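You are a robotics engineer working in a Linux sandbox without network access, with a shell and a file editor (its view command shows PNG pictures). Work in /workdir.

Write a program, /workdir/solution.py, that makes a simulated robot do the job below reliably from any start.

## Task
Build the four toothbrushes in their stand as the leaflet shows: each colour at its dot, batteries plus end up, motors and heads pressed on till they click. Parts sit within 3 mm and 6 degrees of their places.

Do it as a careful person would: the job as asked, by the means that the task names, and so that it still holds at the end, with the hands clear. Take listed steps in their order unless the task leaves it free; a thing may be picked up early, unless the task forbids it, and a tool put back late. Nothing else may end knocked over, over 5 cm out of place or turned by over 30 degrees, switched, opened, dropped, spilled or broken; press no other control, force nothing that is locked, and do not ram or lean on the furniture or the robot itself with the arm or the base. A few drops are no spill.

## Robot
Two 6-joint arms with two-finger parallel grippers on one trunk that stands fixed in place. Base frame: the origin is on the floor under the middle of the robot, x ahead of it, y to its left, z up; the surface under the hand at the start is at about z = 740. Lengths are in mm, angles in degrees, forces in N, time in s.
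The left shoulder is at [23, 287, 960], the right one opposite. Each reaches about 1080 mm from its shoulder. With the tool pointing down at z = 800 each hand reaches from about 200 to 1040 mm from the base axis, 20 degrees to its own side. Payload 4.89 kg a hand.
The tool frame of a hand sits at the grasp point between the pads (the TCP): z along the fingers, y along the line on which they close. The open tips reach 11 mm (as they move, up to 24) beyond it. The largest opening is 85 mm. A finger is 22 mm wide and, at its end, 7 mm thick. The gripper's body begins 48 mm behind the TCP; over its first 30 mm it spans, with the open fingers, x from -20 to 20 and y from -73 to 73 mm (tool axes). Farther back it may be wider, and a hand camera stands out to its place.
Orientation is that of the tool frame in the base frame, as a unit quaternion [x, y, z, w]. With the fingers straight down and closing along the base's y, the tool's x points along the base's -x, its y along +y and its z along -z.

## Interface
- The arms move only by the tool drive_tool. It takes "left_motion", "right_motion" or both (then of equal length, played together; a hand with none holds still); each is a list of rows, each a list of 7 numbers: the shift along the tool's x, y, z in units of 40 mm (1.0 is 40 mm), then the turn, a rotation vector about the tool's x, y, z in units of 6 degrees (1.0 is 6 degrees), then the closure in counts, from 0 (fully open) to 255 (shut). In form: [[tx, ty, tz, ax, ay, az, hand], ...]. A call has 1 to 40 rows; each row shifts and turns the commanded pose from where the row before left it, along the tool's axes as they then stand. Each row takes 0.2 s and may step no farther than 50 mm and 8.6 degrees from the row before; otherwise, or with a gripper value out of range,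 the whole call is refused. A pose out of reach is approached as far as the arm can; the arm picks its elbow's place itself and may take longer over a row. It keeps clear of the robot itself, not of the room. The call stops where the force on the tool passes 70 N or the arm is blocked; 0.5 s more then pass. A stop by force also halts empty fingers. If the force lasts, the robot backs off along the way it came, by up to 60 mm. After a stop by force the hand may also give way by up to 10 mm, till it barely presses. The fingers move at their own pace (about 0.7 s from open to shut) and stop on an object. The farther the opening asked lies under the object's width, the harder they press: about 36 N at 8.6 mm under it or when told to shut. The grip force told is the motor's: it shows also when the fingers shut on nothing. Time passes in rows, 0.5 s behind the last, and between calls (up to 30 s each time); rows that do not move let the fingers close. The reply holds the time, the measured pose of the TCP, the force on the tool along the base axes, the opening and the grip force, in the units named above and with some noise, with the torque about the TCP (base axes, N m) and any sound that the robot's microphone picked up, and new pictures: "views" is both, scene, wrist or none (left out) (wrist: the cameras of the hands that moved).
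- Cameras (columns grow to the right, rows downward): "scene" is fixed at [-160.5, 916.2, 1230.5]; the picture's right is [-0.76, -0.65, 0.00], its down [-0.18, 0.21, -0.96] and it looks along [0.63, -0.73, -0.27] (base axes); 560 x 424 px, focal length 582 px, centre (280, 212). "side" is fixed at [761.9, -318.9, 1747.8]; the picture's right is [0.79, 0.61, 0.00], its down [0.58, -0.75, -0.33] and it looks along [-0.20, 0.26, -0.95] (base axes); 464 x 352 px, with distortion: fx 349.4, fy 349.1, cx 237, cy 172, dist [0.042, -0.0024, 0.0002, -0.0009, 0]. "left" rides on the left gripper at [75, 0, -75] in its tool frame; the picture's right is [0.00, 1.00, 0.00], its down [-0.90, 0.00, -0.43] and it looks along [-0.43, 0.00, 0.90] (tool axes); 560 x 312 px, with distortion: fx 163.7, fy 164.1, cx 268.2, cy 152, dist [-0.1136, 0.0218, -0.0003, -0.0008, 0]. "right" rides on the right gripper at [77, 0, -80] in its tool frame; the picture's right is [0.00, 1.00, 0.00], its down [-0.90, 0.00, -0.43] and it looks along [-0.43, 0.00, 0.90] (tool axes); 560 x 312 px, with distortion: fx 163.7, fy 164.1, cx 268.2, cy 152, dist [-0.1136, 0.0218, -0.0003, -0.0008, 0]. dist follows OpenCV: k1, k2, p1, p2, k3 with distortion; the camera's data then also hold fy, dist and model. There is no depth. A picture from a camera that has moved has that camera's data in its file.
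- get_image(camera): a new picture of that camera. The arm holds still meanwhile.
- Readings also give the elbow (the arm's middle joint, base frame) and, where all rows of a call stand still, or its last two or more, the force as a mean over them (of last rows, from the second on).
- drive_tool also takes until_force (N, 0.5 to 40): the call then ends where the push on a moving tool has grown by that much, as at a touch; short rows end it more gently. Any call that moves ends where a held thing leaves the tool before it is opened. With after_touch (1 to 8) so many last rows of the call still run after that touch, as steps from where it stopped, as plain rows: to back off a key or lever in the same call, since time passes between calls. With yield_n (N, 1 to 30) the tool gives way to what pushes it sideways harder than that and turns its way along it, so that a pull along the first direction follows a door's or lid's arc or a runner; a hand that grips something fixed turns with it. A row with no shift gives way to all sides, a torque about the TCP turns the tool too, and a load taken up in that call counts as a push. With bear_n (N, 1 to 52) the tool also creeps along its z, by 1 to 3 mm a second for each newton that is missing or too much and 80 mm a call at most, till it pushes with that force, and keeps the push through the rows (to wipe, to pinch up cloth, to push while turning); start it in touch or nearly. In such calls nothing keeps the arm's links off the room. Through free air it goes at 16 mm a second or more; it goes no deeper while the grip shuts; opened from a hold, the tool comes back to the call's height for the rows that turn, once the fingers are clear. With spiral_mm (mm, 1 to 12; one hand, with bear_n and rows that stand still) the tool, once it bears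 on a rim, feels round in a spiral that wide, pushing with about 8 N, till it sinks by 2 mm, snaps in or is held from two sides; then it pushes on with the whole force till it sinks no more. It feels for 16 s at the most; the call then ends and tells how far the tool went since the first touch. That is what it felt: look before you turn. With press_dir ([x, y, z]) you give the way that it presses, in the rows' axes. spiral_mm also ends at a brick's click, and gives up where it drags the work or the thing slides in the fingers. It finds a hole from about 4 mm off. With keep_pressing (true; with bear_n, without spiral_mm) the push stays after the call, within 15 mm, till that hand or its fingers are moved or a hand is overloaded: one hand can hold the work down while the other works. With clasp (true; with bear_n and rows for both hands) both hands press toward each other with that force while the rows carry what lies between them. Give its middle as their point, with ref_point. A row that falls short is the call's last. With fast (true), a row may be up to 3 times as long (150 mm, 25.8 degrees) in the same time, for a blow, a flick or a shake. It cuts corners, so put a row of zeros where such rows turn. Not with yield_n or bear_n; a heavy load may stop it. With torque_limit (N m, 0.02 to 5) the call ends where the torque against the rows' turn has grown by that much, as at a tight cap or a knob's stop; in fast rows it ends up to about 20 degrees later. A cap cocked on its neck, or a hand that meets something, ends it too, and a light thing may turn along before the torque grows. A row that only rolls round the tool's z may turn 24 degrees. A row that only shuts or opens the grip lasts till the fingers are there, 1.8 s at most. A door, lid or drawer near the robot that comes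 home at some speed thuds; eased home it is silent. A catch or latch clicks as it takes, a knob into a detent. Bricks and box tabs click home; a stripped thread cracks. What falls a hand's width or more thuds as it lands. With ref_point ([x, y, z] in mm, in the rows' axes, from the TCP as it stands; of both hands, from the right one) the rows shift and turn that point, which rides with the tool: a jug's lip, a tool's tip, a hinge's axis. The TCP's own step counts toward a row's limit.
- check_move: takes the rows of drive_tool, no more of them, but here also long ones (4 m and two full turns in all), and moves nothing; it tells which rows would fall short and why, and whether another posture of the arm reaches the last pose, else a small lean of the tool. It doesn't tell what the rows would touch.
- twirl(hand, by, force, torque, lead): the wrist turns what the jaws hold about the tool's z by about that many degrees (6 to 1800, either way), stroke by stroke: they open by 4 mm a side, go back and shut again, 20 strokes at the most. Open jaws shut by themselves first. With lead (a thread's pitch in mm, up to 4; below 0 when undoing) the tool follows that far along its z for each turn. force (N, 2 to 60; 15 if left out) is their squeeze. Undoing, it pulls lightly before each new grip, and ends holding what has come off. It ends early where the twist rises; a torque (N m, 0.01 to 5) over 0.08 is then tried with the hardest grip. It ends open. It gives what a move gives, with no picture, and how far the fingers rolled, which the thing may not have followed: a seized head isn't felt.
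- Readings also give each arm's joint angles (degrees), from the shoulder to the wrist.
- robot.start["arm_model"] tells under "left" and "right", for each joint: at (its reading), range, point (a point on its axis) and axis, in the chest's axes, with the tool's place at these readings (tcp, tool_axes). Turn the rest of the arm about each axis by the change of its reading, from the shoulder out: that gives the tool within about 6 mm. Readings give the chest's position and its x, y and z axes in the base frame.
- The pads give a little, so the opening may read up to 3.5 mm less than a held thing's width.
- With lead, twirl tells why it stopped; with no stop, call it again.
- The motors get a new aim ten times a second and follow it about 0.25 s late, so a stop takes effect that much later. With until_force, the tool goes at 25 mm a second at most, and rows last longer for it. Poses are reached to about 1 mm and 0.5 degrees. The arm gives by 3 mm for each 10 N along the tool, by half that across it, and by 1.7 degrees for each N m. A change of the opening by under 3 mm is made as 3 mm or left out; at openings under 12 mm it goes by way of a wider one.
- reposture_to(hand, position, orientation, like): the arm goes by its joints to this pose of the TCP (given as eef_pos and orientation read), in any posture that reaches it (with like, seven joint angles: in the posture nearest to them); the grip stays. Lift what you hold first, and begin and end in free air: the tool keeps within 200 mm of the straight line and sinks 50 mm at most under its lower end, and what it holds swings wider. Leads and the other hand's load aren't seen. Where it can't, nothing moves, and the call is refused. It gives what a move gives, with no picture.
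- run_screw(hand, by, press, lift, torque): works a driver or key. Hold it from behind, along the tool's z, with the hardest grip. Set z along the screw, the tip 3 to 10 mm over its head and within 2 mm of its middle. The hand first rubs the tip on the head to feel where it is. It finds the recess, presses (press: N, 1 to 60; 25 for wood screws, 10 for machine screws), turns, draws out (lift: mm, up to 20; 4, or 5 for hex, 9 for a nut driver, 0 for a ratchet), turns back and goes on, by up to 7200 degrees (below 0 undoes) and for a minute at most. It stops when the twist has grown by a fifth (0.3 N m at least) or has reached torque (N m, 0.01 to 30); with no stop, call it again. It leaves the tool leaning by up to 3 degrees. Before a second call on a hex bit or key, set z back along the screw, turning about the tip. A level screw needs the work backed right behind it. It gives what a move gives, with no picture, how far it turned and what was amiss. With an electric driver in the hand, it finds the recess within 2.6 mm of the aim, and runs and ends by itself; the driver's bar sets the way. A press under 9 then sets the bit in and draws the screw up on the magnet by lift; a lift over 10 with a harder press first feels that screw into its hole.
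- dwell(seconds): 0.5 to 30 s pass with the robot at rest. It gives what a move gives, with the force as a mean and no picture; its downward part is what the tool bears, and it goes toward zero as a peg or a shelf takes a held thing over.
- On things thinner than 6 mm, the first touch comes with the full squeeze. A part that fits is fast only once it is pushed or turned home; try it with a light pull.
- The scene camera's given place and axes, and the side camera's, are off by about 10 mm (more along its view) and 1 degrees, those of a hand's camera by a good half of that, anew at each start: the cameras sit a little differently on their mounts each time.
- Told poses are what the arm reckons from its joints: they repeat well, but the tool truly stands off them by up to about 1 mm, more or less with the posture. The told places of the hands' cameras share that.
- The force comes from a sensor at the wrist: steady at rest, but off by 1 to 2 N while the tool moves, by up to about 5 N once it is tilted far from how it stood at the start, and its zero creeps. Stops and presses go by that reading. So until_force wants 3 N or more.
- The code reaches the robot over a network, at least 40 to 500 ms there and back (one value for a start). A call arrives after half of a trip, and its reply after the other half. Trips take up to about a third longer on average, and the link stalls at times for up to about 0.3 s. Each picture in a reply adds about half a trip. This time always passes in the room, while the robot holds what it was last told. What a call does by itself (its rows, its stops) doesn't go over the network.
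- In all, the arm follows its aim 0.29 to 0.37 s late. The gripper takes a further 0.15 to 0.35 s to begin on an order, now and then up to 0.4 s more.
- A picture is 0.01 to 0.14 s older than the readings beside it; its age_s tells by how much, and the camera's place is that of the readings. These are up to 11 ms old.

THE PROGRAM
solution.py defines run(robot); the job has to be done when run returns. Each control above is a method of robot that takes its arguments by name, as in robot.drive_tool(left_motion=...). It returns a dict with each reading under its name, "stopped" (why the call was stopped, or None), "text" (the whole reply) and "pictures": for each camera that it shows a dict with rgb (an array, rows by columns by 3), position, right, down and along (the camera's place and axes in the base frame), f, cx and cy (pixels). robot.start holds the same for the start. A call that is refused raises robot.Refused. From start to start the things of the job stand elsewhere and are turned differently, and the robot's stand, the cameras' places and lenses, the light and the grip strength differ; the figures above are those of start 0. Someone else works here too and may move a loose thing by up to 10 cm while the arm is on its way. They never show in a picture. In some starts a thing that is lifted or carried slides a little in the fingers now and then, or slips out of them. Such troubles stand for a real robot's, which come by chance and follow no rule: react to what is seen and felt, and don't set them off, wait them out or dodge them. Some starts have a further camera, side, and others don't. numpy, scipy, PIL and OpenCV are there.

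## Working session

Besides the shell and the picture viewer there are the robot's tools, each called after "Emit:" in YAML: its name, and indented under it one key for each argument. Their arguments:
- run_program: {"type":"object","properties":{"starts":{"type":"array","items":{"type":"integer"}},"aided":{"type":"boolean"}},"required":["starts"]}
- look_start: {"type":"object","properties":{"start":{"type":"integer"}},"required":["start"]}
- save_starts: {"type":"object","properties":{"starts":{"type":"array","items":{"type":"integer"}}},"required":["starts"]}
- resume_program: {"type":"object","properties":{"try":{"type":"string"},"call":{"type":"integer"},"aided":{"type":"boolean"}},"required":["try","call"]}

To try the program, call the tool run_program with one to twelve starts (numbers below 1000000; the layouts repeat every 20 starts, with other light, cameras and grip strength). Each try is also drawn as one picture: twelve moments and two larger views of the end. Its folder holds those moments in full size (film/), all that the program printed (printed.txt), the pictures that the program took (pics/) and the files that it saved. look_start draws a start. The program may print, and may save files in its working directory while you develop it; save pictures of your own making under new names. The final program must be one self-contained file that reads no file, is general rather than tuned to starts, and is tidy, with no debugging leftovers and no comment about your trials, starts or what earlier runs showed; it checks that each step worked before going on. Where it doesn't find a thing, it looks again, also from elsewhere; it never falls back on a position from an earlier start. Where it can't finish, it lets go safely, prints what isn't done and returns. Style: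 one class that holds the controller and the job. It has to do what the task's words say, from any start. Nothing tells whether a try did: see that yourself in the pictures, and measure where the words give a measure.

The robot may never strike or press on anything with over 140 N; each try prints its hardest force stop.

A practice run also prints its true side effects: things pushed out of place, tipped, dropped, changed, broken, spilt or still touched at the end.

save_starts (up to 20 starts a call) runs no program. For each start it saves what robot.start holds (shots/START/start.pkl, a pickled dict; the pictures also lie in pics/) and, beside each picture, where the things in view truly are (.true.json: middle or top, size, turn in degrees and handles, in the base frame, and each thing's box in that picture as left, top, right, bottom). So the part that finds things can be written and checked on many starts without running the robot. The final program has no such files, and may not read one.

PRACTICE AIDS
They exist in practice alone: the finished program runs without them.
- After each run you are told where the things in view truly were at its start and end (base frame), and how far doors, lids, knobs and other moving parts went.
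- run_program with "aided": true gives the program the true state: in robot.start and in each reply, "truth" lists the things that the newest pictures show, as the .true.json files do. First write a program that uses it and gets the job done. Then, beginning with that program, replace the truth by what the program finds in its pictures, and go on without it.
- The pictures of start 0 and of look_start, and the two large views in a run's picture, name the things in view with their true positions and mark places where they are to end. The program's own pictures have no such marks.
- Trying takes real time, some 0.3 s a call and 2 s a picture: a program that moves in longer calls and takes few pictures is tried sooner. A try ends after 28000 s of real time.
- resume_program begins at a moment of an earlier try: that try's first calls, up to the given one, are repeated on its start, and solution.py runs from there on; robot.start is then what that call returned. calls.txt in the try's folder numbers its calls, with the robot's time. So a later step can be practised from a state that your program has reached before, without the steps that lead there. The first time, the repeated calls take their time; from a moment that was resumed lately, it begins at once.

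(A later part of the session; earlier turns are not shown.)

```bash
cd /workdir && ls && wc -l src/*.py solution.py
```

```text
a.txt
b.txt
base.py
both.sh
build.py
cal1.py
cals.pkl
cam.py
dat.py
dev.py
ed.py
exp1.py
exp2.py
exp3.py
exp4.py
exp5.py
exp6.py
exp7.py
exp8.py
exp9.py
fix0.pkl
held.pkl
lint.py
m2.py
m3.py
meas.py
mkheld.py
o1.txt
o2.txt
offl.py
p1.py
p2.py
p3.py
pics
runs
rv.py
sheet.py
shots
solution.py
src
st.py
start0
t1.py
t10.py
t2.py
t3.py
t4.py
t5.py
t6.py
t7.py
t7_0.pkl
t7_1.pkl
t8.py
t9.py
t_arm.py
t_cal.py
t_col.py
t_dbg.py
t_dim.py
t_find.py
t_find2.py
t_fine.py
t_fine2.py
t_leaf.py
t_list.py
t_look.py
t_mos.py
t_plan.py
tmp.png
v
   156 src/a_geom.py
   112 src/b_cam.py
   278 src/c_solids.py
   445 src/d_find.py
   748 src/e_job.py
  1870 solution.py
  3609 total
```

```bash
cd /workdir && cat src/e_job.py | sed -n 1,420p
```

```text
# ---------------------------------------------------------------- the controller and the job

class Assembler:
    """Drives the two arms, one at a time, and builds the toothbrushes.

    A part is known by a key: its kind and the colour of its brush. A setback raises RuntimeError;
    the part is then looked at anew and taken on from there.
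    """

    def __init__(self, robot):
        self.robot, self.readings = robot, dict(robot.start)
        self.rng = np.random.default_rng(0)
        self.hands = [Record(name=name, side=side, opening=85.3, load=None, parked=False, rays=None, masks={})
                      for name, side in zip(HANDS, (1, -1))]
        for hand in self.hands:
            hand.aim = self.told(hand)
            hand.model = make_arm(robot.start['arm_model'][hand.name], np.array(robot.start['chest position']))
            self.set_calibration(hand, np.r_[np.zeros(6), 660, 0, TABLE_IN_BASE - TABLE[4], 0])
        self.leaflet, self.holes = None, {}
        self.parts, self.last_seen, self.done, self.effort = {}, {}, set(), Counter()
        self.phantoms, self.taken_spots, self.failed_grasps = [], [], []
        self.clicked, self.whim = False, 0.0

    # ------------------------------------------------------------ moving

    def set_calibration(self, hand, calibration):
        hand.calibration = calibration
        hand.arm = Record(**{**vars(hand.model), 'base': to_bench(calibration, hand.model.base, np.eye(3))[0]})

    def told(self, hand):
        return (np.array(self.readings[f'{hand.name}_eef_pos'], float),
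                Rotation.from_quat(self.readings[f'{hand.name}_orientation']).as_matrix())

    def pose(self, hand):
        return to_bench(hand.calibration, *self.told(hand))

    def aim(self, hand):
        return to_bench(hand.calibration, *hand.aim)

    def held(self, hand):
        return moved(hand.load, *self.pose(hand))

    def width(self, hand):
        return self.readings[f'{hand.name}_grip_width']

    def send(self, hand, steps, **options):
        """One call of rows, given without the closure. Returns why it was stopped."""
        closure = round(np.interp(hand.opening, *OPENINGS))
        rows = [[float(value) for value in step] + [closure] for step in steps]
        try:
            reply = self.robot.drive_tool(**{f'{hand.name}_motion': rows}, **options)
        except self.robot.Refused as refusal:
            raise RuntimeError(f'a move was refused: {refusal}')
        self.readings.update(reply)
        self.clicked |= any(sound in str(reply.get('heard')) for sound in ('snap', 'click'))
        if hand.load and abs(self.width(hand) - hand.width) > 2:
            hand.aim, hand.width = self.told(hand), self.width(hand)
            raise RuntimeError(f'the {hand.load.kind} has slipped')
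        return reply['stopped']

    def drive(self, hand, poses, **options):
        """Pass through poses that lie a row apart. Returns whether the move ended at a touch."""
        for first in range(0, len(poses), 40):
            start, steps = hand.aim, []
            for pose in poses[first:first + 40]:
                place, axes = to_base(hand.calibration, *pose)
                steps.append(np.r_[(place - hand.aim[0]) @ hand.aim[1] / 40, turn_between(hand.aim[1], axes) / 6])
                hand.aim = place, axes
            stopped = self.send(hand, steps, **options)
            if stopped and 'as much as was asked' in stopped:
                way = unit(hand.aim[0] - start[0])
                hand.aim = start[0] + (self.told(hand)[0] - start[0]) @ way * way, hand.aim[1]
                return True
            if stopped:
                hand.aim = self.told(hand)
                raise RuntimeError(f'the {hand.name} arm was {stopped}')
        return False

    def slide(self, hand, place, axes=None, step=40.0, **options):
        start = self.aim(hand)
        return self.drive(hand, rows_between(start, (place, start[1] if axes is None else axes), step), **options)

    def on_aim(self, hand):
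        """Whether a free hand stands where it was sent; if not, the aim is taken from where it stands."""
        place, axes = self.told(hand)
        if np.linalg.norm(place - hand.aim[0]) < 2 and np.linalg.norm(turn_between(axes, hand.aim[1])) < 1.2:
            return True
        hand.aim = place, axes
        return False

    def grip(self, hand, opening):
        hand.opening = opening
        self.send(hand, np.zeros((1, 6)))

    def bear(self, hand, force, rows=5, **options):
        self.send(hand, np.zeros((rows, 6)), bear_n=force, **options)
        hand.aim = self.told(hand)

    def rise(self, hand, height):
        """Draw the hand upwards, in the plane of its fingers."""
        place, axes = self.aim(hand)
        self.slide(hand, place + height * way_out(axes), step=15)
        self.on_aim(hand)

    def skyline(self, points):
        """The heights that a travelling hand keeps above."""
        heights = np.full(len(points), float(FLOOR))
        for part in self.parts.values():
            top = along(part, np.array([0, SHAPES[part.kind].length]))[:, 2].max() + 10
            if top > FLOOR:
                near = np.linalg.norm(points[:, :2] - middle(part)[:2], axis=1) < 32
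                heights[near] = np.maximum(heights[near], top)
        if self.leaflet is not None:
            foot, axes = leaflet_frame(self.leaflet)
            depth, across = (points - foot) @ heading(self.leaflet[2]) + 25, (points - foot) @ axes[:, 1]
            sheet = foot[2] + np.minimum(depth / np.tan(np.radians(LEAFLET_LEAN)), LEAFLET_HEIGHT * axes[2, 2] + 20)
            heights = np.where(np.abs(across) < LEAFLET_WIDTH / 2 + 25, np.maximum(heights, sheet), heights)
        return heights

    def hover(self, hand, place, axes, load=None):
        """The lowest place at or over this one at which the hand may travel; None out of reach."""
        points = np.vstack([gripper_points(24, 14), gripper_points(85, 14)] + ([skin(load)] if load else []))
        points = place + points @ axes.T
        for _ in range(2):
            place = place + max((self.skyline(points) - points[:, 2]).max(), 0) * UP
            stance = posture(hand.arm, place, axes[:, 2])
            if stance is None or abs(spin_of(stance, axes)) > hand.arm.spin:
                return None
            points = (stance.balls[:, None] + stance.radius * np.vstack([np.eye(3), -np.eye(3)])).reshape(-1, 3)
        return place

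    def route(self, hand, stations):
        """Poses that lead through stations over everything in the way, or None. The wrist never wraps round."""
        stances = [posture(hand.arm, place, axes[:, 2]) for place, axes in stations]
        if not all(stances):
            return None
        spins = [np.clip(spin_of(stance, axes), 1 - hand.arm.spin, hand.arm.spin - 1)
                 for stance, (_, axes) in zip(stances, stations)]
        poses = []
        for (start, first), (end, last), spin, to_spin in zip(stations, stations[1:], spins, spins[1:]):
            degrees = np.hypot(angle_between(first[:, 2], last[:, 2]), to_spin - spin)
            for t in np.linspace(0, 1, int(np.linalg.norm(end - start) / 80 + degrees / 7.5) + 3):
                place, fingers = start + t * (end - start), swing(first[:, 2], last[:, 2], t) @ first[:, 2]
                stance = posture(hand.arm, place, fingers)
                axes = stance and tool_axes(fingers, turn(fingers, spin + t * (to_spin - spin)) @ stance.across)
                place = stance and self.hover(hand, place, axes, hand.load)
                if place is None:
                    return None
                poses.append((place, axes))
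        heights = ndimage.maximum_filter1d([place[2] for place, _ in poses], 3)
        heights = np.minimum(np.maximum.accumulate(heights), np.maximum.accumulate(heights[::-1])[::-1])
        return [(np.r_[place[:2], height], axes) for (place, axes), height in zip(poses, heights)]

    def travel(self, hand, place, axes, opening=None):
        """Go up, across and down to the lowest safe place over a pose, once the other hand is out of the way."""
        for other in self.hands:
            if other is not hand and not other.parked:
                self.park(other)
        hand.parked = False
        self.cruise(hand, place, axes, opening)

    def cruise(self, hand, place, axes, opening):
        for _ in range(3):
            start, end = self.aim(hand), (self.hover(hand, place, axes, hand.load), axes)
            if end[0] is None:
                break
            front = [(np.array([-130, np.clip(p[1], -250, 250), 150]), attitude()) for p, _ in (start, end)]
            routes = (self.route(hand, [start, *via, end]) for via in ([], front[1:], front[:1], front))
            poses = next(filter(None, routes), None)
            if poses is None:
                break
            if poses[0][0][2] > start[0][2] + 5:
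                self.slide(hand, poses[0][0])
            hand.opening = hand.opening if opening is None else opening
            poses = [self.aim(hand), *poses[1:], end, end]
            self.drive(hand, [row for a, b in zip(poses, poses[1:]) for row in rows_between(a, b, 48)])
            if self.on_aim(hand):
                return
        raise RuntimeError(f'the {hand.name} arm finds no way there')

    def park(self, hand):
        self.cruise(hand, *to_bench(hand.calibration, np.multiply(PARKING, (1, hand.side, 1)), attitude()), None)
        hand.parked = True

    # ------------------------------------------------------------ looking

    def shoot(self, hand):
        view = make_view(self.robot.get_image(camera=hand.name)['pictures'][hand.name])
        view.hand, view.tool, view.opening = hand, self.told(hand), round(self.width(hand))
        return view

    def read(self, view):
        hand = view.hand
        place_view(view, hand.calibration)
        if hand.rays is None:
            hand.rays = pixel_rays(view)
        if view.opening not in hand.masks:
            hand.masks[view.opening] = gripper_mask(view, *to_bench(hand.calibration, *view.tool), view.opening)
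        read_view(view, hand.rays, hand.masks[view.opening], hand.grey, self.leaflet)
        return view

    def calibrate(self, hand):
        """Find the stand, and work out from its dots how the hand's camera sits on its mount."""
        for place in LOOKOUTS:
            self.travel(hand, *to_bench(hand.calibration, np.multiply(place, (1, hand.side, 1)), attitude()), 85.3)
            dots = find_dots(self.shoot(hand))
            if dots is None:
                continue
            self.set_calibration(hand, np.r_[np.zeros(6), dots.mean(0) - DOTS.mean(0), 0])
            views, sightings = [], []
            for yaw, pitch, roll, distance in DOT_LOOKS:
                axes = attitude(hand.side * yaw, pitch, hand.side * roll)
                place = DOTS.mean(0) - axes @ (CAMERA + distance * np.array([-0.26, 0, 0.97]))
                place[2] = max(place[2], 125)
                if self.hover(hand, place, axes) is not None:
                    self.travel(hand, place, axes)
                    views.append(self.shoot(hand))
                    dots = find_dots(views[-1])
                    pixels = [] if dots is None else [dot_centre(views[-1], dot) for dot in dots]
                    sightings += [(views[-1], k, pixel) for k, pixel in enumerate(pixels) if pixel is not None]
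            if len(sightings) >= 12:
                calibration, miss = adjust(sightings, hand.calibration)
                if miss < 0.5:
                    self.set_calibration(hand, calibration)
                    return views
        raise RuntimeError('the stand is not to be seen')

    def sweep(self, hand, scatter):
        """Pictures of a hand's half of the table."""
        views = []
        for x, y, yaw in SURVEY + scatter * self.rng.uniform(-1, 1, (len(SURVEY), 3)):
            axes = attitude(hand.side * yaw)
            place = np.array([x, hand.side * y, 225]) - axes @ CAMERA
            if self.hover(hand, place, axes) is not None:
                self.travel(hand, place, axes, 85.3)
                views.append(self.shoot(hand))
        return views

    def get_bearings(self):
        """Calibrate both hands, and find the leaflet, the colours of the dots and the parts."""
        close, wide = [], []
        for hand in self.hands:
            near, far = self.calibrate(hand), self.sweep(hand, 0)
            for view in near + far:
                place_view(view, hand.calibration)
            self.set_calibration(hand, adjust(dot_sightings(near + far), hand.calibration)[0])
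            hand.grey = board_colour(near)
            close, wide = close + near, wide + far
        self.leaflet = find_leaflet([self.read(view) for view in wide if view.p[0] > 40 and abs(view.p[1]) < 300],
                                    self.rng)[0]
        self.holes = dict(zip(dot_colours([self.read(view) for view in close]), HOLES))
        self.pick_out(list(product(SEARCH_ORDER, COLOURS)), [self.read(view) for view in wide], AREA)

    def around(self, key):
        return [part for other, part in self.parts.items() if other != key]

    def loose(self):
        return [key for key, part in self.parts.items() if key not in self.done and not mounted(part)]

    def pick_out(self, keys, views, area):
        """Look for these parts in an area of the views."""
        views = behind(views, self.around(None))
        for key in sorted(keys, key=lambda key: SEARCH_ORDER.index(key[0])):
            part = key[0] in MARKS and self.ready(key) and find_mounted(*key, self.seat(key), views)
            part = part or find_part(key[0], 'black' if key[0] == 'battery' else key[1], views, area, self.leaflet, self.rng)
            if part:
                self.parts[key], views = part, behind(views, [part])
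                self.last_seen.pop(key, None)

    def lose(self, key, place):
        self.parts.pop(key, None)
        self.last_seen[key] = place

    def review(self, views, centre, skip=None):
        """Check the loose parts round a place against new views, and find those again that have gone."""
        gone = []
        for key in self.loose():
            part = self.parts[key]
            if key != skip and np.linalg.norm(middle(part) - centre) < 180:
                masked = behind(views, self.around(key))
                if likeness(part, masked, 0.45) is not None:
                    fitted = refine(part, masked)
                    if is_there(fitted, masked):
                        self.parts[key] = fitted
                    else:
                        self.lose(key, middle(part))
                        gone.append(key)
        self.pick_out(gone, views, square(centre, 200))

    def look(self, hand, points, earlier, key=None, wanted=None, height=0):
        """A slanting picture of points, from a side that earlier views lack, or from the side that is wanted."""
        centre, now = points.mean(0), self.aim(hand)
        near = [part for part in self.around(key) if np.linalg.norm(middle(part) - centre) < 170]
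        options = []
        for yaw, back in product(range(0, 360, 15), (0, 45, 100)):
            axes = attitude(yaw, -30 + height / 4)
            place = self.hover(hand, np.r_[centre[:2], FLOOR + height] - back * heading(yaw), axes)
            if place is not None:
                eye = place + axes @ CAMERA
                apart = min([abs(wrap(azimuth(view.p - centre) - yaw - 180)) for view in earlier], default=180)
                merit = 7 * unit(eye - centre) @ wanted if np.any(wanted) else min(apart / 75, len(earlier))
                merit += 2 * in_sight(eye, points, near) + self.whim * self.rng.normal()
                merit -= np.linalg.norm(eye - centre) / 150 + np.linalg.norm(turn_between(now[1], axes)) / 500
                options.append((merit, place, axes))
        if not options:
            raise RuntimeError(f'the {hand.name} arm cannot look there')
        self.travel(hand, *max(options, key=lambda option: option[0])[1:], 85.3)
        return self.read(self.shoot(hand))

    def nearest_hand(self, *places):
        """The hand that has to stretch least for all of these places."""
        return min(self.hands, key=lambda hand: max(np.linalg.norm(place - hand.arm.base) for place in places)
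                   + 100 * self.whim * self.rng.normal() + 40 * hand.parked)

    def search_near(self, key):
        """Look round the place where a part was last."""
        centre = np.r_[self.last_seen.pop(key)[:2], 15]
        hand, views = self.nearest_hand(centre), []
        for _ in range(3):
            views.append(self.look(hand, centre[None], views, height=50))
        self.review(views, centre)
        self.pick_out([key], views, square(centre, 200))
        if key[0] == 'battery' and key not in self.parts and self.ready(key) and self.battery_inside(key):
            self.done.add(key)

    def battery_inside(self, key):
        """Whether a look down its barrel shows the bright end of a battery."""
        end = np.r_[self.seat(key)[:2], BATTERY_END]
        hand = self.nearest_hand(end)
        self.travel(hand, end + 130 * UP - attitude() @ CAMERA, attitude(), 85.3)
        return brightness(self.read(self.shoot(hand)), end + 3 * heading(np.arange(0, 360, 45))) > -1.3

    def search_all(self, key):
        """Look over the whole table for all loose parts, passing over what has only looked like one before."""
        self.effort[key] += 4
        hands = sorted(self.hands, key=lambda hand: hand.parked)
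        views = [self.read(view) for hand in hands for view in self.sweep(hand, 25)]
        for other in self.loose():
            del self.parts[other]
        missing = [other for other in product(KINDS, COLOURS) if other not in self.done and other not in self.parts]
        self.pick_out(sorted(missing, key=lambda other: other != key), behind(views, self.phantoms), AREA)
        self.last_seen, self.phantoms = {}, self.phantoms if key in self.parts else []

    def examine(self, key, hand):
        """Look closely at a part, till its pose, a barrel's open end, a motor's button or the bristles are known."""
        part, views = self.parts[key], []
        most = 3 if key[0] == 'barrel' else 2 if key[0] == 'head' and key in self.done else 6
        wanted = side_to_see(part, views)
        while len(views) < 2 or wanted is not None and len(views) < most:
            height = 40 if part.base[2] > 110 else 0
            views.append(self.look(hand, along(part, np.linspace(5, 60, 5)), views, key, wanted, height))
            wanted = None
            if len(views) > 1:
                found = locate(part, behind(views, self.around(key)), self.rng, key not in self.loose())
                if found is None:
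                    self.lose(key, middle(part))
                    self.done.discard(key)
                    self.phantoms.append(part)
                    raise RuntimeError(f'the {key[1]} {key[0]} is not where it was')
                part = self.parts[key] = found
                wanted = side_to_see(part, views)
        self.review(views, middle(part), key)

    # ------------------------------------------------------------ planning

    def obstacles(self, key):
        return np.vstack([skin(part) for part in self.around(key)] + [FAR])

    def clearance(self, hand, place, axes, openings, obstacles, load=None):
        """The least gap between the hand or its arm and anything else; -inf out of reach."""
        stance = posture(hand.arm, place, axes[:, 2])
        if stance is None or abs(spin_of(stance, axes)) > hand.arm.spin:
            return -np.inf
        near = (obstacles[np.linalg.norm(obstacles - place, axis=1) < 230] - place) @ axes
        gaps = [(stance.balls[:, 2] - ground(stance.balls, 'wide')).min() - stance.radius - 25,
                leaflet_gap(self.leaflet, stance.balls).min() - stance.radius - 15,
                cdist(stance.balls, obstacles[::5]).min() - stance.radius - 15]
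        for opening in openings:
            shell = gripper_points(round(opening), 8)
            points = place + shell @ axes.T
            room = np.minimum(points[:, 2] - ground(points, 'close') + 1.5, leaflet_gap(self.leaflet, points) - 2)
            gaps.append((room + 0.05 * np.minimum(shell[:, 2], 0)).min())
            if min(gaps) < -2:
                return min(gaps)
            gaps.append((gripper_gap(near, opening) + 0.03 * np.minimum(near[:, 2], 0)).min(initial=99))
        over = place + APPROACH * way_out(axes)
        reached = posture(hand.arm, over, axes[:, 2]) and all(self.hover(hand, start, axes, load) is not None
                                                              for start in (place, over))
        return min(gaps) if reached else -np.inf

    def choose(self, key, grasps, onward, best):
        """A better plan than the best so far, among grasps that onward(hand, load) has a goal for."""
        part, obstacles, width = self.parts[key], self.obstacles(key), KINDS[key[0]].width
        options = [(merit - 0.6 * hand.parked - cost + self.whim * self.rng.normal(), hand, place, axes, opening)
                   for merit, place, axes in grasps for hand in self.hands
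                   for opening, cost in ((width + 16, 0), (width + 7, 0.5))]
        for merit, hand, place, axes, opening in sorted(options, key=lambda option: -option[0]):
            if merit <= best.merit:
                break
            gap = self.clearance(hand, place, axes, (opening, width), obstacles)
            if gap > -1.5:
                merit -= self.strain(hand, place, axes, gap) + 1.5 * self.failures(hand, place, axes)
                goal = merit > best.merit and onward(hand, in_grip(part, place, axes))
                if goal and merit - goal.cost > best.merit:
                    best = Record(merit=merit - goal.cost, hand=hand, place=place, axes=axes, opening=opening, goal=goal)
        return best

    def strain(self, hand, place, axes, gap):
        """What speaks against a pose: a narrow gap, a stretched arm, a twisted wrist."""
        stance = posture(hand.arm, place, axes[:, 2])
        narrow = 0.12 * max(7 - gap, 0) + 0.8 * max(2.5 - gap, 0)
        return narrow + 8 * max(stance.stretch - 0.9, 0) + (spin_of(stance, axes) / 200) ** 2

    def failures(self, hand, place, axes):
        """How often a grasp like this one has failed."""
        return sum(plan.hand is hand and np.linalg.norm(plan.place - place) < 15
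                   and np.linalg.norm(turn_between(plan.axes, axes)) < 9 for plan in self.failed_grasps)
```

```bash
cd /workdir && cat src/e_job.py | sed -n 421,750p; cat dev.py
```

```text
    def ready(self, key):
        """Whether the earlier steps of a part's brush are done."""
        return all((kind, key[1]) in self.done for kind in list(KINDS)[:list(KINDS).index(key[0])])

    def seat(self, key):
        """Where a part's foot is to end: in its hole, or in line with the part under it."""
        kind, colour = key
        under = self.parts.get(('motor' if kind == 'head' else 'barrel', colour))
        spot = self.holes[colour] if kind == 'barrel' else along(under, SHAPES[under.kind].length)
        return np.r_[spot[:2], KINDS[kind].seat]

    def seating(self, key, hand, load, obstacles):
        """How a hand can put its load into its place, with the button or the bristles to the front."""
        yaws, seat = (0, -30, 30, -60, 60, -90, 90), self.seat(key)
        if load.facing is not None:
            yaws = [azimuth(FRONT) - azimuth(upright_pose(load, seat, 0)[1] @ load.facing)]
        goals = []
        for yaw in yaws:
            pose = upright_pose(load, seat, yaw)
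            gap = self.clearance(hand, *pose, [KINDS[load.kind].width + 8], obstacles, load)
            if gap > 1:
                goals.append(Record(spot=None, yaw=yaw, cost=self.strain(hand, *pose, gap)))
                if gap > 7:
                    break
        return min(goals, key=lambda goal: goal.cost, default=None)

    def landings(self, key, near):
        """Flat spots that both arms reach, the roomy and near ones first."""
        grid = plane_grid(np.arange(-160, 90, 20), np.arange(-300, 301, 20), 0).reshape(-1, 3).astype(float)
        grid = grid[ground(grid[:, None] + 25 * heading(np.arange(0, 360, 45)), 'close').any(1) == 0]
        things = np.vstack([self.obstacles(key)[::7], *self.last_seen.values(), *self.taken_spots])
        room = cdist(grid[:, :2], things[:, :2]).min(1)
        cost = np.linalg.norm(grid - [-130, 0, 0], axis=1) / 100 + np.linalg.norm(grid - near, axis=1) / 200
        cost += np.maximum(90 - room, 0) / 20 + self.whim * self.rng.normal(size=len(grid))
        return [spot for spot, space in zip(grid[np.argsort(cost)], room[np.argsort(cost)]) if space > 35]

    def setting_down(self, hand, load, upright, spots, obstacles):
        """How a hand can stand its load on one of the spots, or lay it there so that it can be stood up next."""
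        rest, opening = upright_pose if upright else lying_pose, KINDS[load.kind].width + 12
        place, axes = rest(load, np.zeros(3), 0)
        if axes[2, 2] > -0.35 or (place + gripper_points(round(opening), 8) @ axes.T)[:, 2].min() < 1:
            return None
        for (rank, spot), yaw in product(enumerate(spots[:30]), (0, -30, 30, -60, 60, -90, 90, -120, 120, -150, 150, 180)):
            pose = rest(load, spot, yaw)
            gap = self.clearance(hand, *pose, [opening], obstacles, load)
            if gap > 2.4 and cdist(skin(moved(load, *pose))[::3], obstacles[::3]).min() > 15:
                if upright or self.can_erect(moved(load, *pose), obstacles):
                    return Record(upright=upright, spot=spot, yaw=yaw, cost=rank / 30)
        return None

    def can_erect(self, part, obstacles):
        """Whether a lying part can be taken in the way that suits standing it up best."""
        grasps = [grasp for grasp in side_grasps(part, ERECTING[:1]) if grasp[0] == 0]
        return any(self.clearance(hand, place, axes, [KINDS[part.kind].width + 16], obstacles) > 2.4
                   for _, place, axes in grasps for hand in self.hands)

    def plan_fitting(self, key):
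        """How to take a standing part from the top and bring it into its place."""
        others = np.vstack([skin(part) for (_, colour), part in self.parts.items() if colour != key[1]] + [FAR])
        return self.choose(key, top_grasps(self.parts[key]), lambda hand, load: self.seating(key, hand, load, others),
                           NO_PLAN)

    def plan(self, key, fit):
        """The next move of a part: into its place if it is to be fitted, else stood up, else laid elsewhere."""
        part, obstacles, plan = self.parts[key], self.obstacles(key), NO_PLAN
        if fit and tilt(part) < 1 and (part.facing is not None or part.kind not in MARKS):
            plan = self.plan_fitting(key)
            if plan.goal:
                return plan
        spots = self.landings(key, middle(part))
        erecting = [*(top_grasps(part) if tilt(part) < 50 else []), *side_grasps(part, ERECTING)]
        laying = [(merit - 2.5, place, axes) for merit, place, axes in side_grasps(part, LAYING)]
        for grasps, upright in ((erecting, True), (laying, False)):
            plan = self.choose(key, grasps, lambda hand, load: self.setting_down(hand, load, upright, spots, obstacles),
                               plan)
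        return plan

    # ------------------------------------------------------------ handling

    def take(self, key, plan):
        """Close the fingers on a part, after a last look from just over it."""
        hand, part, out = plan.hand, self.parts[key], way_out(plan.axes)
        self.failed_grasps.append(plan)
        self.travel(hand, plan.place + APPROACH * out, plan.axes, plan.opening)
        if self.slide(hand, plan.place + APPROACH * out, step=5, until_force=5):
            raise RuntimeError('something is in the way of the fingers')
        if not mounted(part) and has_moved(part, behind([self.read(self.shoot(hand))], self.around(key))):
            raise RuntimeError(f'the {key[1]} {key[0]} has moved')
        bias = self.aim(hand)[0] - self.pose(hand)[0]
        if self.slide(hand, plan.place + 0.7 * bias, step=4, until_force=4):
            if (self.pose(hand)[0] - plan.place) @ out > 2:
                raise RuntimeError('something is in the way of the fingers')
        self.grip(hand, 0)
        if abs(self.width(hand) - KINDS[key[0]].width) > 2.6:
            self.grip(hand, plan.opening)
            raise RuntimeError(f'the fingers missed the {key[1]} {key[0]}')
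        self.failed_grasps.pop()
        hand.key, hand.width, hand.load = key, self.width(hand), in_grip(self.parts.pop(key), *self.pose(hand))

    def let_go(self, hand, margin):
        """Open the fingers by a margin and draw them clear of the part."""
        part, hand.load = self.held(hand), None
        self.parts[hand.key] = part
        self.grip(hand, KINDS[part.kind].width + margin)
        self.rise(hand, APPROACH)

    def put_down(self, hand, goal):
        """Set the load down on the board, by touch. One that has slid in the fingers touches early."""
        place, axes = (upright_pose if goal.upright else lying_pose)(hand.load, goal.spot, goal.yaw)
        self.travel(hand, place, axes)
        if not self.slide(hand, place + 8 * UP, step=5, until_force=4):
            self.slide(hand, place - 8 * UP, step=1.6, until_force=3)
        if self.pose(hand)[0][2] > place[2] + 38:
            self.taken_spots.append(goal.spot)
            raise RuntimeError('the spot is not free')
        self.let_go(hand, 12)

    def steer(self, hand, foot, yaw):
        """Bring the load's foot to a point, making up for how the arm has stood off its aim."""
        bias = moved(hand.load, *self.aim(hand)).base - self.held(hand).base
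        if self.slide(hand, *upright_pose(hand.load, foot + bias * [0.85, 0.85, 0], yaw), step=5, until_force=6):
            raise RuntimeError(f'the {hand.load.kind} touches too early')

    def enter(self, hand, seat, yaw):
        """Lower the load into its mouth, feeling for it where it meets the rim."""
        kind = hand.load.kind
        mouth = np.r_[seat[:2], KINDS[kind].mouth]
        self.travel(hand, *upright_pose(hand.load, mouth + 30 * UP, yaw))
        for height in (22, 15, 9):
            self.steer(hand, mouth + height * UP, yaw)
        probes = [np.zeros(3)] + (list(2 * heading(yaw + np.array([0, 180, 60, 240, 120, 300]))) if kind == 'head' else [])
        for offset in probes:
            self.steer(hand, mouth + offset + 4 * UP, yaw)
            self.slide(hand, self.aim(hand)[0] - 10 * UP, step=1.4, until_force=4)
            if self.held(hand).base[2] < mouth[2] - 3:
                return
            if kind == 'head':
                self.rise(hand, 7)
        if kind != 'head':
            self.bear(hand, 7, 3, spiral_mm=4)
            self.bear(hand, 3)
            self.slide(hand, *upright_pose(hand.load, self.held(hand).base, yaw))
        if self.held(hand).base[2] > mouth[2] - 3:
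            raise RuntimeError(f'the {kind} does not go in')

    def press(self, hand, key, lowest):
        """Press harder and harder till a part clicks home, or till the hand sinks under a height."""
        self.clicked = False
        for force in (10, 17, 24, 31, 38, 45, 52, 52):
            self.bear(hand, force)
            if self.clicked or self.pose(hand)[0][2] < lowest:
                break
        self.bear(hand, 3)
        if self.clicked:
            self.done.add(key)

    def insert(self, hand, goal):
        """Put the load into its place: a barrel down to the floor, a battery to where it drops, the others pressed."""
        key, seat = hand.key, self.seat(hand.key)
        self.enter(hand, seat, goal.yaw)
        depth = self.held(hand).base[2] - seat[2]
        if key[0] in MARKS:
            self.press(hand, key, self.pose(hand)[0][2] - depth - 3.5)
        else:
            self.slide(hand, self.aim(hand)[0] - (depth + 4 * (key[0] == 'barrel')) * UP, step=2.5, until_force=6)
            if self.held(hand).base[2] > seat[2] + 2:
                self.bear(hand, 15, 10)
                self.bear(hand, 3)
            if self.held(hand).base[2] > seat[2] + 6:
                raise RuntimeError(f'the {key[0]} does not go home')
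            self.done.add(key)
        self.let_go(hand, 8)
        if key[0] == 'battery':
            del self.parts[key]
        else:
            self.parts[key].base[2] = seat[2]

    def turn_to_front(self, key):
        """Turn a part where it sits, till its button or its bristles face the front."""
        plan = self.plan_fitting(key)
        if plan.goal is None:
            raise RuntimeError(f'the {key[1]} {key[0]} cannot be turned')
        hand = plan.hand
        self.take(key, plan)
        self.slide(hand, *upright_pose(hand.load, self.held(hand).base, plan.goal.yaw))
        self.let_go(hand, 8)

    def press_from_top(self, key, hand):
        """Press a part that sits in its place home with the tips of the shut fingers."""
        part, axes = self.parts[key], attitude()
        place = along(part, SHAPES[key[0]].length + finger_reach(0)) + [0, 3 * (key[0] == 'motor'), 0]
        self.travel(hand, place + 15 * UP, axes, 0)
        self.grip(hand, 0)
        if self.slide(hand, place - 6 * UP, step=2.5, until_force=4):
            self.press(hand, key, place[2] - 16)
        self.rise(hand, 25)
        if key not in self.done:
            raise RuntimeError(f'the {key[1]} {key[0]} does not click')

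    def unload(self, hand, anywhere):
        """Set down what a hand still holds after a setback: on a free spot, or else right under the hand."""
        self.grip(hand, 0)
        if self.width(hand) < 2.5:
            self.lose(hand.key, middle(self.held(hand)))
            hand.load = None
        elif hand.key in self.done:
            self.let_go(hand, 8)
        elif anywhere:
            self.slide(hand, self.aim(hand)[0] - (self.held(hand).base[2] + 40) * UP, step=4, until_force=4)
            self.let_go(hand, 12)
        else:
            self.rise(hand, 40)
            spots, obstacles = self.landings(None, self.pose(hand)[0]), self.obstacles(None)
            goals = (self.setting_down(hand, hand.load, upright, spots, obstacles) for upright in (True, False))
            goal = next(filter(None, goals), None)
            if goal:
                self.put_down(hand, goal)

    def recover(self):
        """After a setback: leave both hands empty and clear of the work."""
        for hand, attempt in product(self.hands, range(6)):
            try:
                if hand.load:
                    self.unload(hand, attempt > 3)
                elif self.pose(hand)[0][2] < FLOOR:
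                    self.rise(hand, 40)
            except RuntimeError as setback:
                print(f'Setback: {setback}.')
        if any(hand.load for hand in self.hands):
            raise RuntimeError('a part cannot be set down')

    # ------------------------------------------------------------ the job

    def settle(self, key, hand):
        """Check a part that sits in its place; turn it to the front and press it home where that is lacking."""
        for turns_left in (2, 1, 0):
            self.examine(key, hand)
            facing = self.parts[key].facing
            fast = key[0] == 'head' and key in self.done
            if fast or not turns_left or facing is None or angle_between(facing, FRONT) < 3.5:
                break
            self.turn_to_front(key)
        if key not in self.done:
            self.press_from_top(key, hand)
            self.examine(key, hand)

    def move(self, key, fit):
        """Examine a part and make its next move. Returns whether there was one."""
        part = self.parts[key]
        hand = self.nearest_hand(middle(part), *([self.seat(key)] if fit and tilt(part) < 10 else []))
        if mounted(part):
            self.settle(key, hand)
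            return True
        self.examine(key, hand)
        plan = self.plan(key, fit)
        if plan.goal and plan.hand is not hand:
            self.examine(key, plan.hand)
            plan = self.plan(key, fit)
        if plan.goal is None:
            return False
        self.take(key, plan)
        self.rise(plan.hand, 25)
        if plan.goal.spot is None:
            self.insert(plan.hand, plan.goal)
            self.settle(('barrel', key[1]) if key[0] == 'battery' else key, plan.hand)
        else:
            self.put_down(plan.hand, plan.goal)
        return True

    def advance(self, key, crowded):
        """Bring a part one move nearer to its place; where it is crowded in, move a neighbour aside."""
        for lost in list(self.last_seen):
            if lost in self.last_seen:
                self.search_near(lost)
        if key in self.done:
            return
        if key not in self.parts:
            self.search_all(key)
        if key not in self.parts:
            raise RuntimeError(f'the {key[1]} {key[0]} is not to be found')
        if self.move(key, True):
            return
        gaps = {other: cdist(skin(self.parts[other]), skin(self.parts[key])).min()
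                for other in self.loose() if other != key}
        neighbours = [other for other in sorted(gaps, key=gaps.get) if gaps[other] < 70]
        if not (crowded and any(self.move(other, False) for other in neighbours if other in self.parts)):
            raise RuntimeError(f'the {key[1]} {key[0]} cannot be taken as it lies')

    def ease(self, key):
        if key not in self.parts:
            return -13
        return 0 if tilt(self.parts[key]) < 1 else self.plan(key, True).merit

    def do_step(self, kind):
        """Fit the parts of one kind. A part that meets a setback waits for the others."""
        setbacks, key, failed = Counter(), None, False
        while True:
            left = [key for key in product([kind], COLOURS)
                    if key not in self.done and self.ready(key) and self.effort[key] < PATIENCE]
            if not left:
                return
            if failed or key not in left or key not in self.parts or tilt(self.parts[key]) > 1:
                key = max(left, key=lambda key: self.ease(key) - 2 * setbacks[key])
            self.effort[key] += 1
            self.whim = 0.15 * min(max(setbacks[key] - 1, 0), 3)
            try:
                self.advance(key, setbacks[key] > 1)
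                failed = False
            except RuntimeError as setback:
                print(f'Setback: {setback}.')
                setbacks[key], failed = setbacks[key] + 1, True
                self.recover()

    def run(self):
        try:
            self.get_bearings()
            for kind in 2 * list(KINDS):
                self.do_step(kind)
            for hand in self.hands:
                self.park(hand)
        except RuntimeError as setback:
            print(f'Stopped: {setback}.')
        missing = [f'{colour} {kind}' for kind, colour in product(KINDS, COLOURS) if (kind, colour) not in self.done]
        print(f'Not fitted: {", ".join(missing)}.' if missing else 'All four toothbrushes are built.')


def run(robot):
    Assembler(robot).run()


# ================================================================ dev only
import time as _time, pickle as _pickle, traceback as _tb, base64 as _b64, zlib as _zlib, resource as _res
_T0 = _time.time()
_S = Record(calls=0, pics=0, truth=None, log=None, A=None, depth=0)
def _log(*a):
    if _S.log is None: _S.log = open('log.txt', 'w')
    print(f'[{_S.calls} t{_S.A.readings.get("clock", 0):.0f} r{_time.time() - _T0:.0f}]', *a, file=_S.log, flush=True)
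def _v(v, d=1): return '(' + ','.join(f'{x:.{d}f}' for x in np.ravel(v)) + ')'
def _k(key): return f'{key[0]}/{key[1]}' if key else '-'
def _p(p):
    if p is None: return 'None'
    return f'{p.kind[:3]}:{p.colour[:1]} m{_v(middle(p))} t{tilt(p):.1f}' + (f' a{azimuth(p.axis):.0f}' if tilt(p) > 1 else '') + (f' f{azimuth(p.facing):.1f}' if p.facing is not None else '')
def _true(p, hand):
    if not _S.truth or p is None: return ''
    T = [t for t in _S.truth if p.kind in t['name']]
    if not T: return ' T-'
    c = [to_bench(hand.calibration, np.array(t['centre'], float), np.eye(3))[0] for t in T]
    k = int(np.argmin([np.linalg.norm(x - middle(p)) for x in c]))
    return f' | true d{_v(c[k] - middle(p))} t{T[k].get("tilt")} yaw{T[k].get("yaw", T[k].get("turn"))}'
class _Robot:
    def __init__(s, r): s.r = r; s.start = r.start; s.Refused = r.Refused
    def __getattr__(s, n):
        def call(**k):
            rep = getattr(s.r, n)(**k); _S.calls += 1
            if n == 'get_image': _S.pics += 1; _S.truth = rep.get('truth')
            if rep.get('heard') or (rep.get('stopped') and 'as was asked' not in rep['stopped']): _log('  !!', rep.get('heard'), rep.get('stopped'))
            return rep
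        return call
def _wrap(name, before=None, after=None):
    f = getattr(Assembler, name)
    def g(self, *a, **k):
        if before: before(self, *a, **k)
        r = f(self, *a, **k)
        if after: after(self, r, *a, **k)
        return r
    setattr(Assembler, name, g)
def _state(A, key, crowded):
    d = {k: v for k, v in vars(A).items() if k != 'robot'}
    d['readings'] = {k: v for k, v in A.readings.items() if k not in ('pictures', 'truth', 'text')}
    d['hands'] = [{k: v for k, v in vars(h).items() if k not in ('rays', 'masks')} for h in A.hands]
    d['failed_grasps'] = []
    _pickle.dump(d, open(f'state_{_S.calls}.pkl', 'wb'))
    _log('== advance', _k(key))
def _keep(A, view, *a, **k):
    h = view.hand
    view.n = _S.calls
    if KEEP:
        d = dict(n=_S.calls, hand=h.name, told=view.told, focal=view.focal, centre=view.centre, dist=view.dist, tool=view.tool, opening=view.opening, cal=h.calibration, grey=getattr(h, 'grey', None),
                 leaflet=A.leaflet, parts=dict(A.parts), load=h.load, truth=_S.truth, why=_tb.extract_stack()[-3].name, png=cv2.imencode('.png', view.rgb)[1].tobytes() if KEEP > 1 else None)
        _pickle.dump(d, open('views.pkl', 'ab'))
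def _hs(A, h):
    R = A.readings
    return f'F{_v(R[h.name + "_wrist_force"])} w{R[h.name + "_grip_width"]}' + (f' foot{_v(A.held(h).base, 2)} t{tilt(A.held(h)):.1f}' if h.load else f' tcp{_v(A.pose(h)[0])}')
def _plan(A, P, key, fit):
    if _tb.extract_stack()[-3].name == 'ease': return
    if P.goal is None: return _log(' plan none')
    p = A.parts[key]
    _log(f' plan {P.hand.name} m{P.merit:.1f} slant{angle_between(P.axes[:, 2], -p.axis):.0f} roll{np.degrees(np.arcsin(P.axes[2, 1])):.0f} down{angle_between(P.axes[:, 2], -UP):.0f} open{P.opening:.0f} gap{A.clearance(P.hand, P.place, P.axes, (P.opening, KINDS[p.kind].width), A.obstacles(key)):.1f}',
         {k: (_v(v, 0) if isinstance(v, np.ndarray) else v if isinstance(v, bool) else round(float(v), 1)) for k, v in vars(P.goal).items() if v is not None})
_wrap('advance', _state)
_wrap('shoot', None, _keep)
_wrap('get_bearings', None, lambda A, r: (_log('cal', [_v(h.calibration) for h in A.hands], 'leaflet', _v(A.leaflet), list(A.holes)), [_log('  ', _k(k), _p(p)) for k, p in A.parts.items()]))
_wrap('look', None, lambda A, r, h, pts, earlier, *a, **k: setattr(_S, 'ns', [v.n for v in earlier] + [r.n]))
_wrap('examine', None, lambda A, r, key, h: _log(' examined', _k(key), h.name, list(_S.ns), _p(A.parts.get(key)), _true(A.parts.get(key), h)))
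_wrap('plan', None, _plan)
_wrap('lose', lambda A, key, place: _log(' LOSE', _k(key), _v(place), _tb.extract_stack()[-3].name))
_wrap('pick_out', None, lambda A, r, keys, *a: 0 < len(keys) < 16 and _log(' pick_out', [(_k(k), _p(A.parts.get(k))) for k in keys]))
_wrap('search_all', lambda A, key: _log(' search_all', _k(key)))
_wrap('grip', None, lambda A, r, h, o: _log('  grip', round(o), _hs(A, h)))
_wrap('bear', None, lambda A, r, h, n, *a, **k: _log('  bear', n, k or '', _hs(A, h)))
_wrap('steer', None, lambda A, r, h, foot, yaw: _log('  steer', _v(A.held(h).base - foot, 2)))
_wrap('slide', None, lambda A, r, h, *a, **k: 'until_force' in k and _tb.extract_stack()[-3].name != 'steer' and _log('  guarded', r, _hs(A, h)))
for _n in ('turn_to_front', 'press_from_top'): _wrap(_n, lambda A, key, *a, _n=_n: _log(' ', _n, _k(key)))
_wrap('unload', lambda A, h, anywhere: _log('  unload', anywhere, _hs(A, h)))
_wrap('enter', None, lambda A, r, h, *a: _log('  entered', _hs(A, h)))
_wrap('insert', None, lambda A, r, h, g: h.key[0] == 'battery' and FAULTS and A.battery_inside(h.key))
_wrap('recover', lambda A: _log(' SETBACK', __import__('sys').exc_info()[1]))
_wrap('on_aim', None, lambda A, r, h: r or _log('  off aim', _hs(A, h)))
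_wrap('battery_inside', None, lambda A, r, key: _log('  inside', _k(key), r))
if FAULTS:
    def _drop(A, h, why):
        _log(' FAULT', why, _k(h.key), _v(A.held(h).base)); _S.faults[h.key] += 1
        A.robot.drive_tool(**{h.name + '_motion': [[0] * 6 + [round(np.interp(h.width + 14, *OPENINGS))]]})
        A.grip(h, 0)
    _drive, _steer, _press, _seating = Assembler.drive, Assembler.steer, Assembler.press, Assembler.seating
    def drive(A, h, poses, **k):
        if h.load and len(poses) > 6 and not k and not _S.faults[h.key] and _S.rng.random() < FAULTS:
            _drive(A, h, poses[:_S.rng.integers(2, len(poses))]); _drop(A, h, 'travel')
        return _drive(A, h, poses, **k)
    def steer(A, h, foot, yaw):
        _steer(A, h, foot, yaw)
        if foot[2] - KINDS[h.load.kind].mouth < 5 and not _S.faults[h.key] and _S.rng.random() < FAULTS * 1.5: _drop(A, h, 'seat')
    def press(A, h, key, lowest):
        if h.load and _S.rng.random() < FAULTS * 1.5:
            _log(' FAULT weak', _k(key)); A.bear(h, 8); A.bear(h, 3); return
        _press(A, h, key, lowest)
    def seating(A, key, h, load, obstacles):
        g = _seating(A, key, h, load, obstacles)
        if g and key == ('motor', _S.askew) and not mounted(A.parts[key]): g.yaw += 9
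        return g
    Assembler.drive, Assembler.steer, Assembler.press, Assembler.seating = drive, steer, press, seating
_has_moved, _locate = has_moved, locate
def has_moved(part, views):
    f, met = fit_edges(part, views, (2, 2, 0.5), (1, 1, 1)); l = likeness(part, views)
    _log(f'  last look d{_v(middle(f) - middle(part))} met{met:.2f} like{-9 if l is None else l:.2f}', _true(part, views[0].hand))
    return _has_moved(part, views)
def locate(guess, views, rng, fitted):
    p = _locate(guess, views, rng, fitted)
    q = p or refine(guess, views); l = likeness(q, views)
    _log(f'  locate {p is not None} d{_v(middle(q) - middle(guess))} met{fit_edges(q, views, spans=(1.5,))[1]:.2f} like{-9 if l is None else l:.2f}', (bore_contrast(q, views), bore_contrast(turned_over(q), views)) if q.kind == 'barrel' else '')
    return p
def run(robot):
    _S.rng = np.random.default_rng(int(abs(sum(robot.start['left_eef_pos']) + sum(robot.start['right_eef_pos'])) * 10) + int(robot.start['pictures']['scene']['rgb'].sum()) if 'scene' in robot.start['pictures'] else 0); _S.faults = Counter(); _S.askew = COLOURS[_S.rng.integers(4)]
    try:
        if STATE:
            A = _S.A = Assembler.__new__(Assembler); vars(A).update(_pickle.loads(_zlib.decompress(_b64.b64decode(STATE))))
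            A.hands = [Record(**h, rays=None, masks={}) for h in A.hands]; A.robot = _Robot(robot); A.get_bearings = lambda: None; _S.calls = CALLS
        else:
            A = _S.A = Assembler(_Robot(robot))
        A.run()
    except Exception:
        print(_tb.format_exc()[-900:]); _log(_tb.format_exc())
    for k, p in A.parts.items(): _log('end', _k(k), _p(p))
    print(f'calls {_S.calls} pics {_S.pics} sim {A.readings["clock"]:.0f} real {_time.time() - _T0:.0f} cpu {_time.process_time():.0f} mem {_res.getrusage(0).ru_maxrss // 1024}')
```

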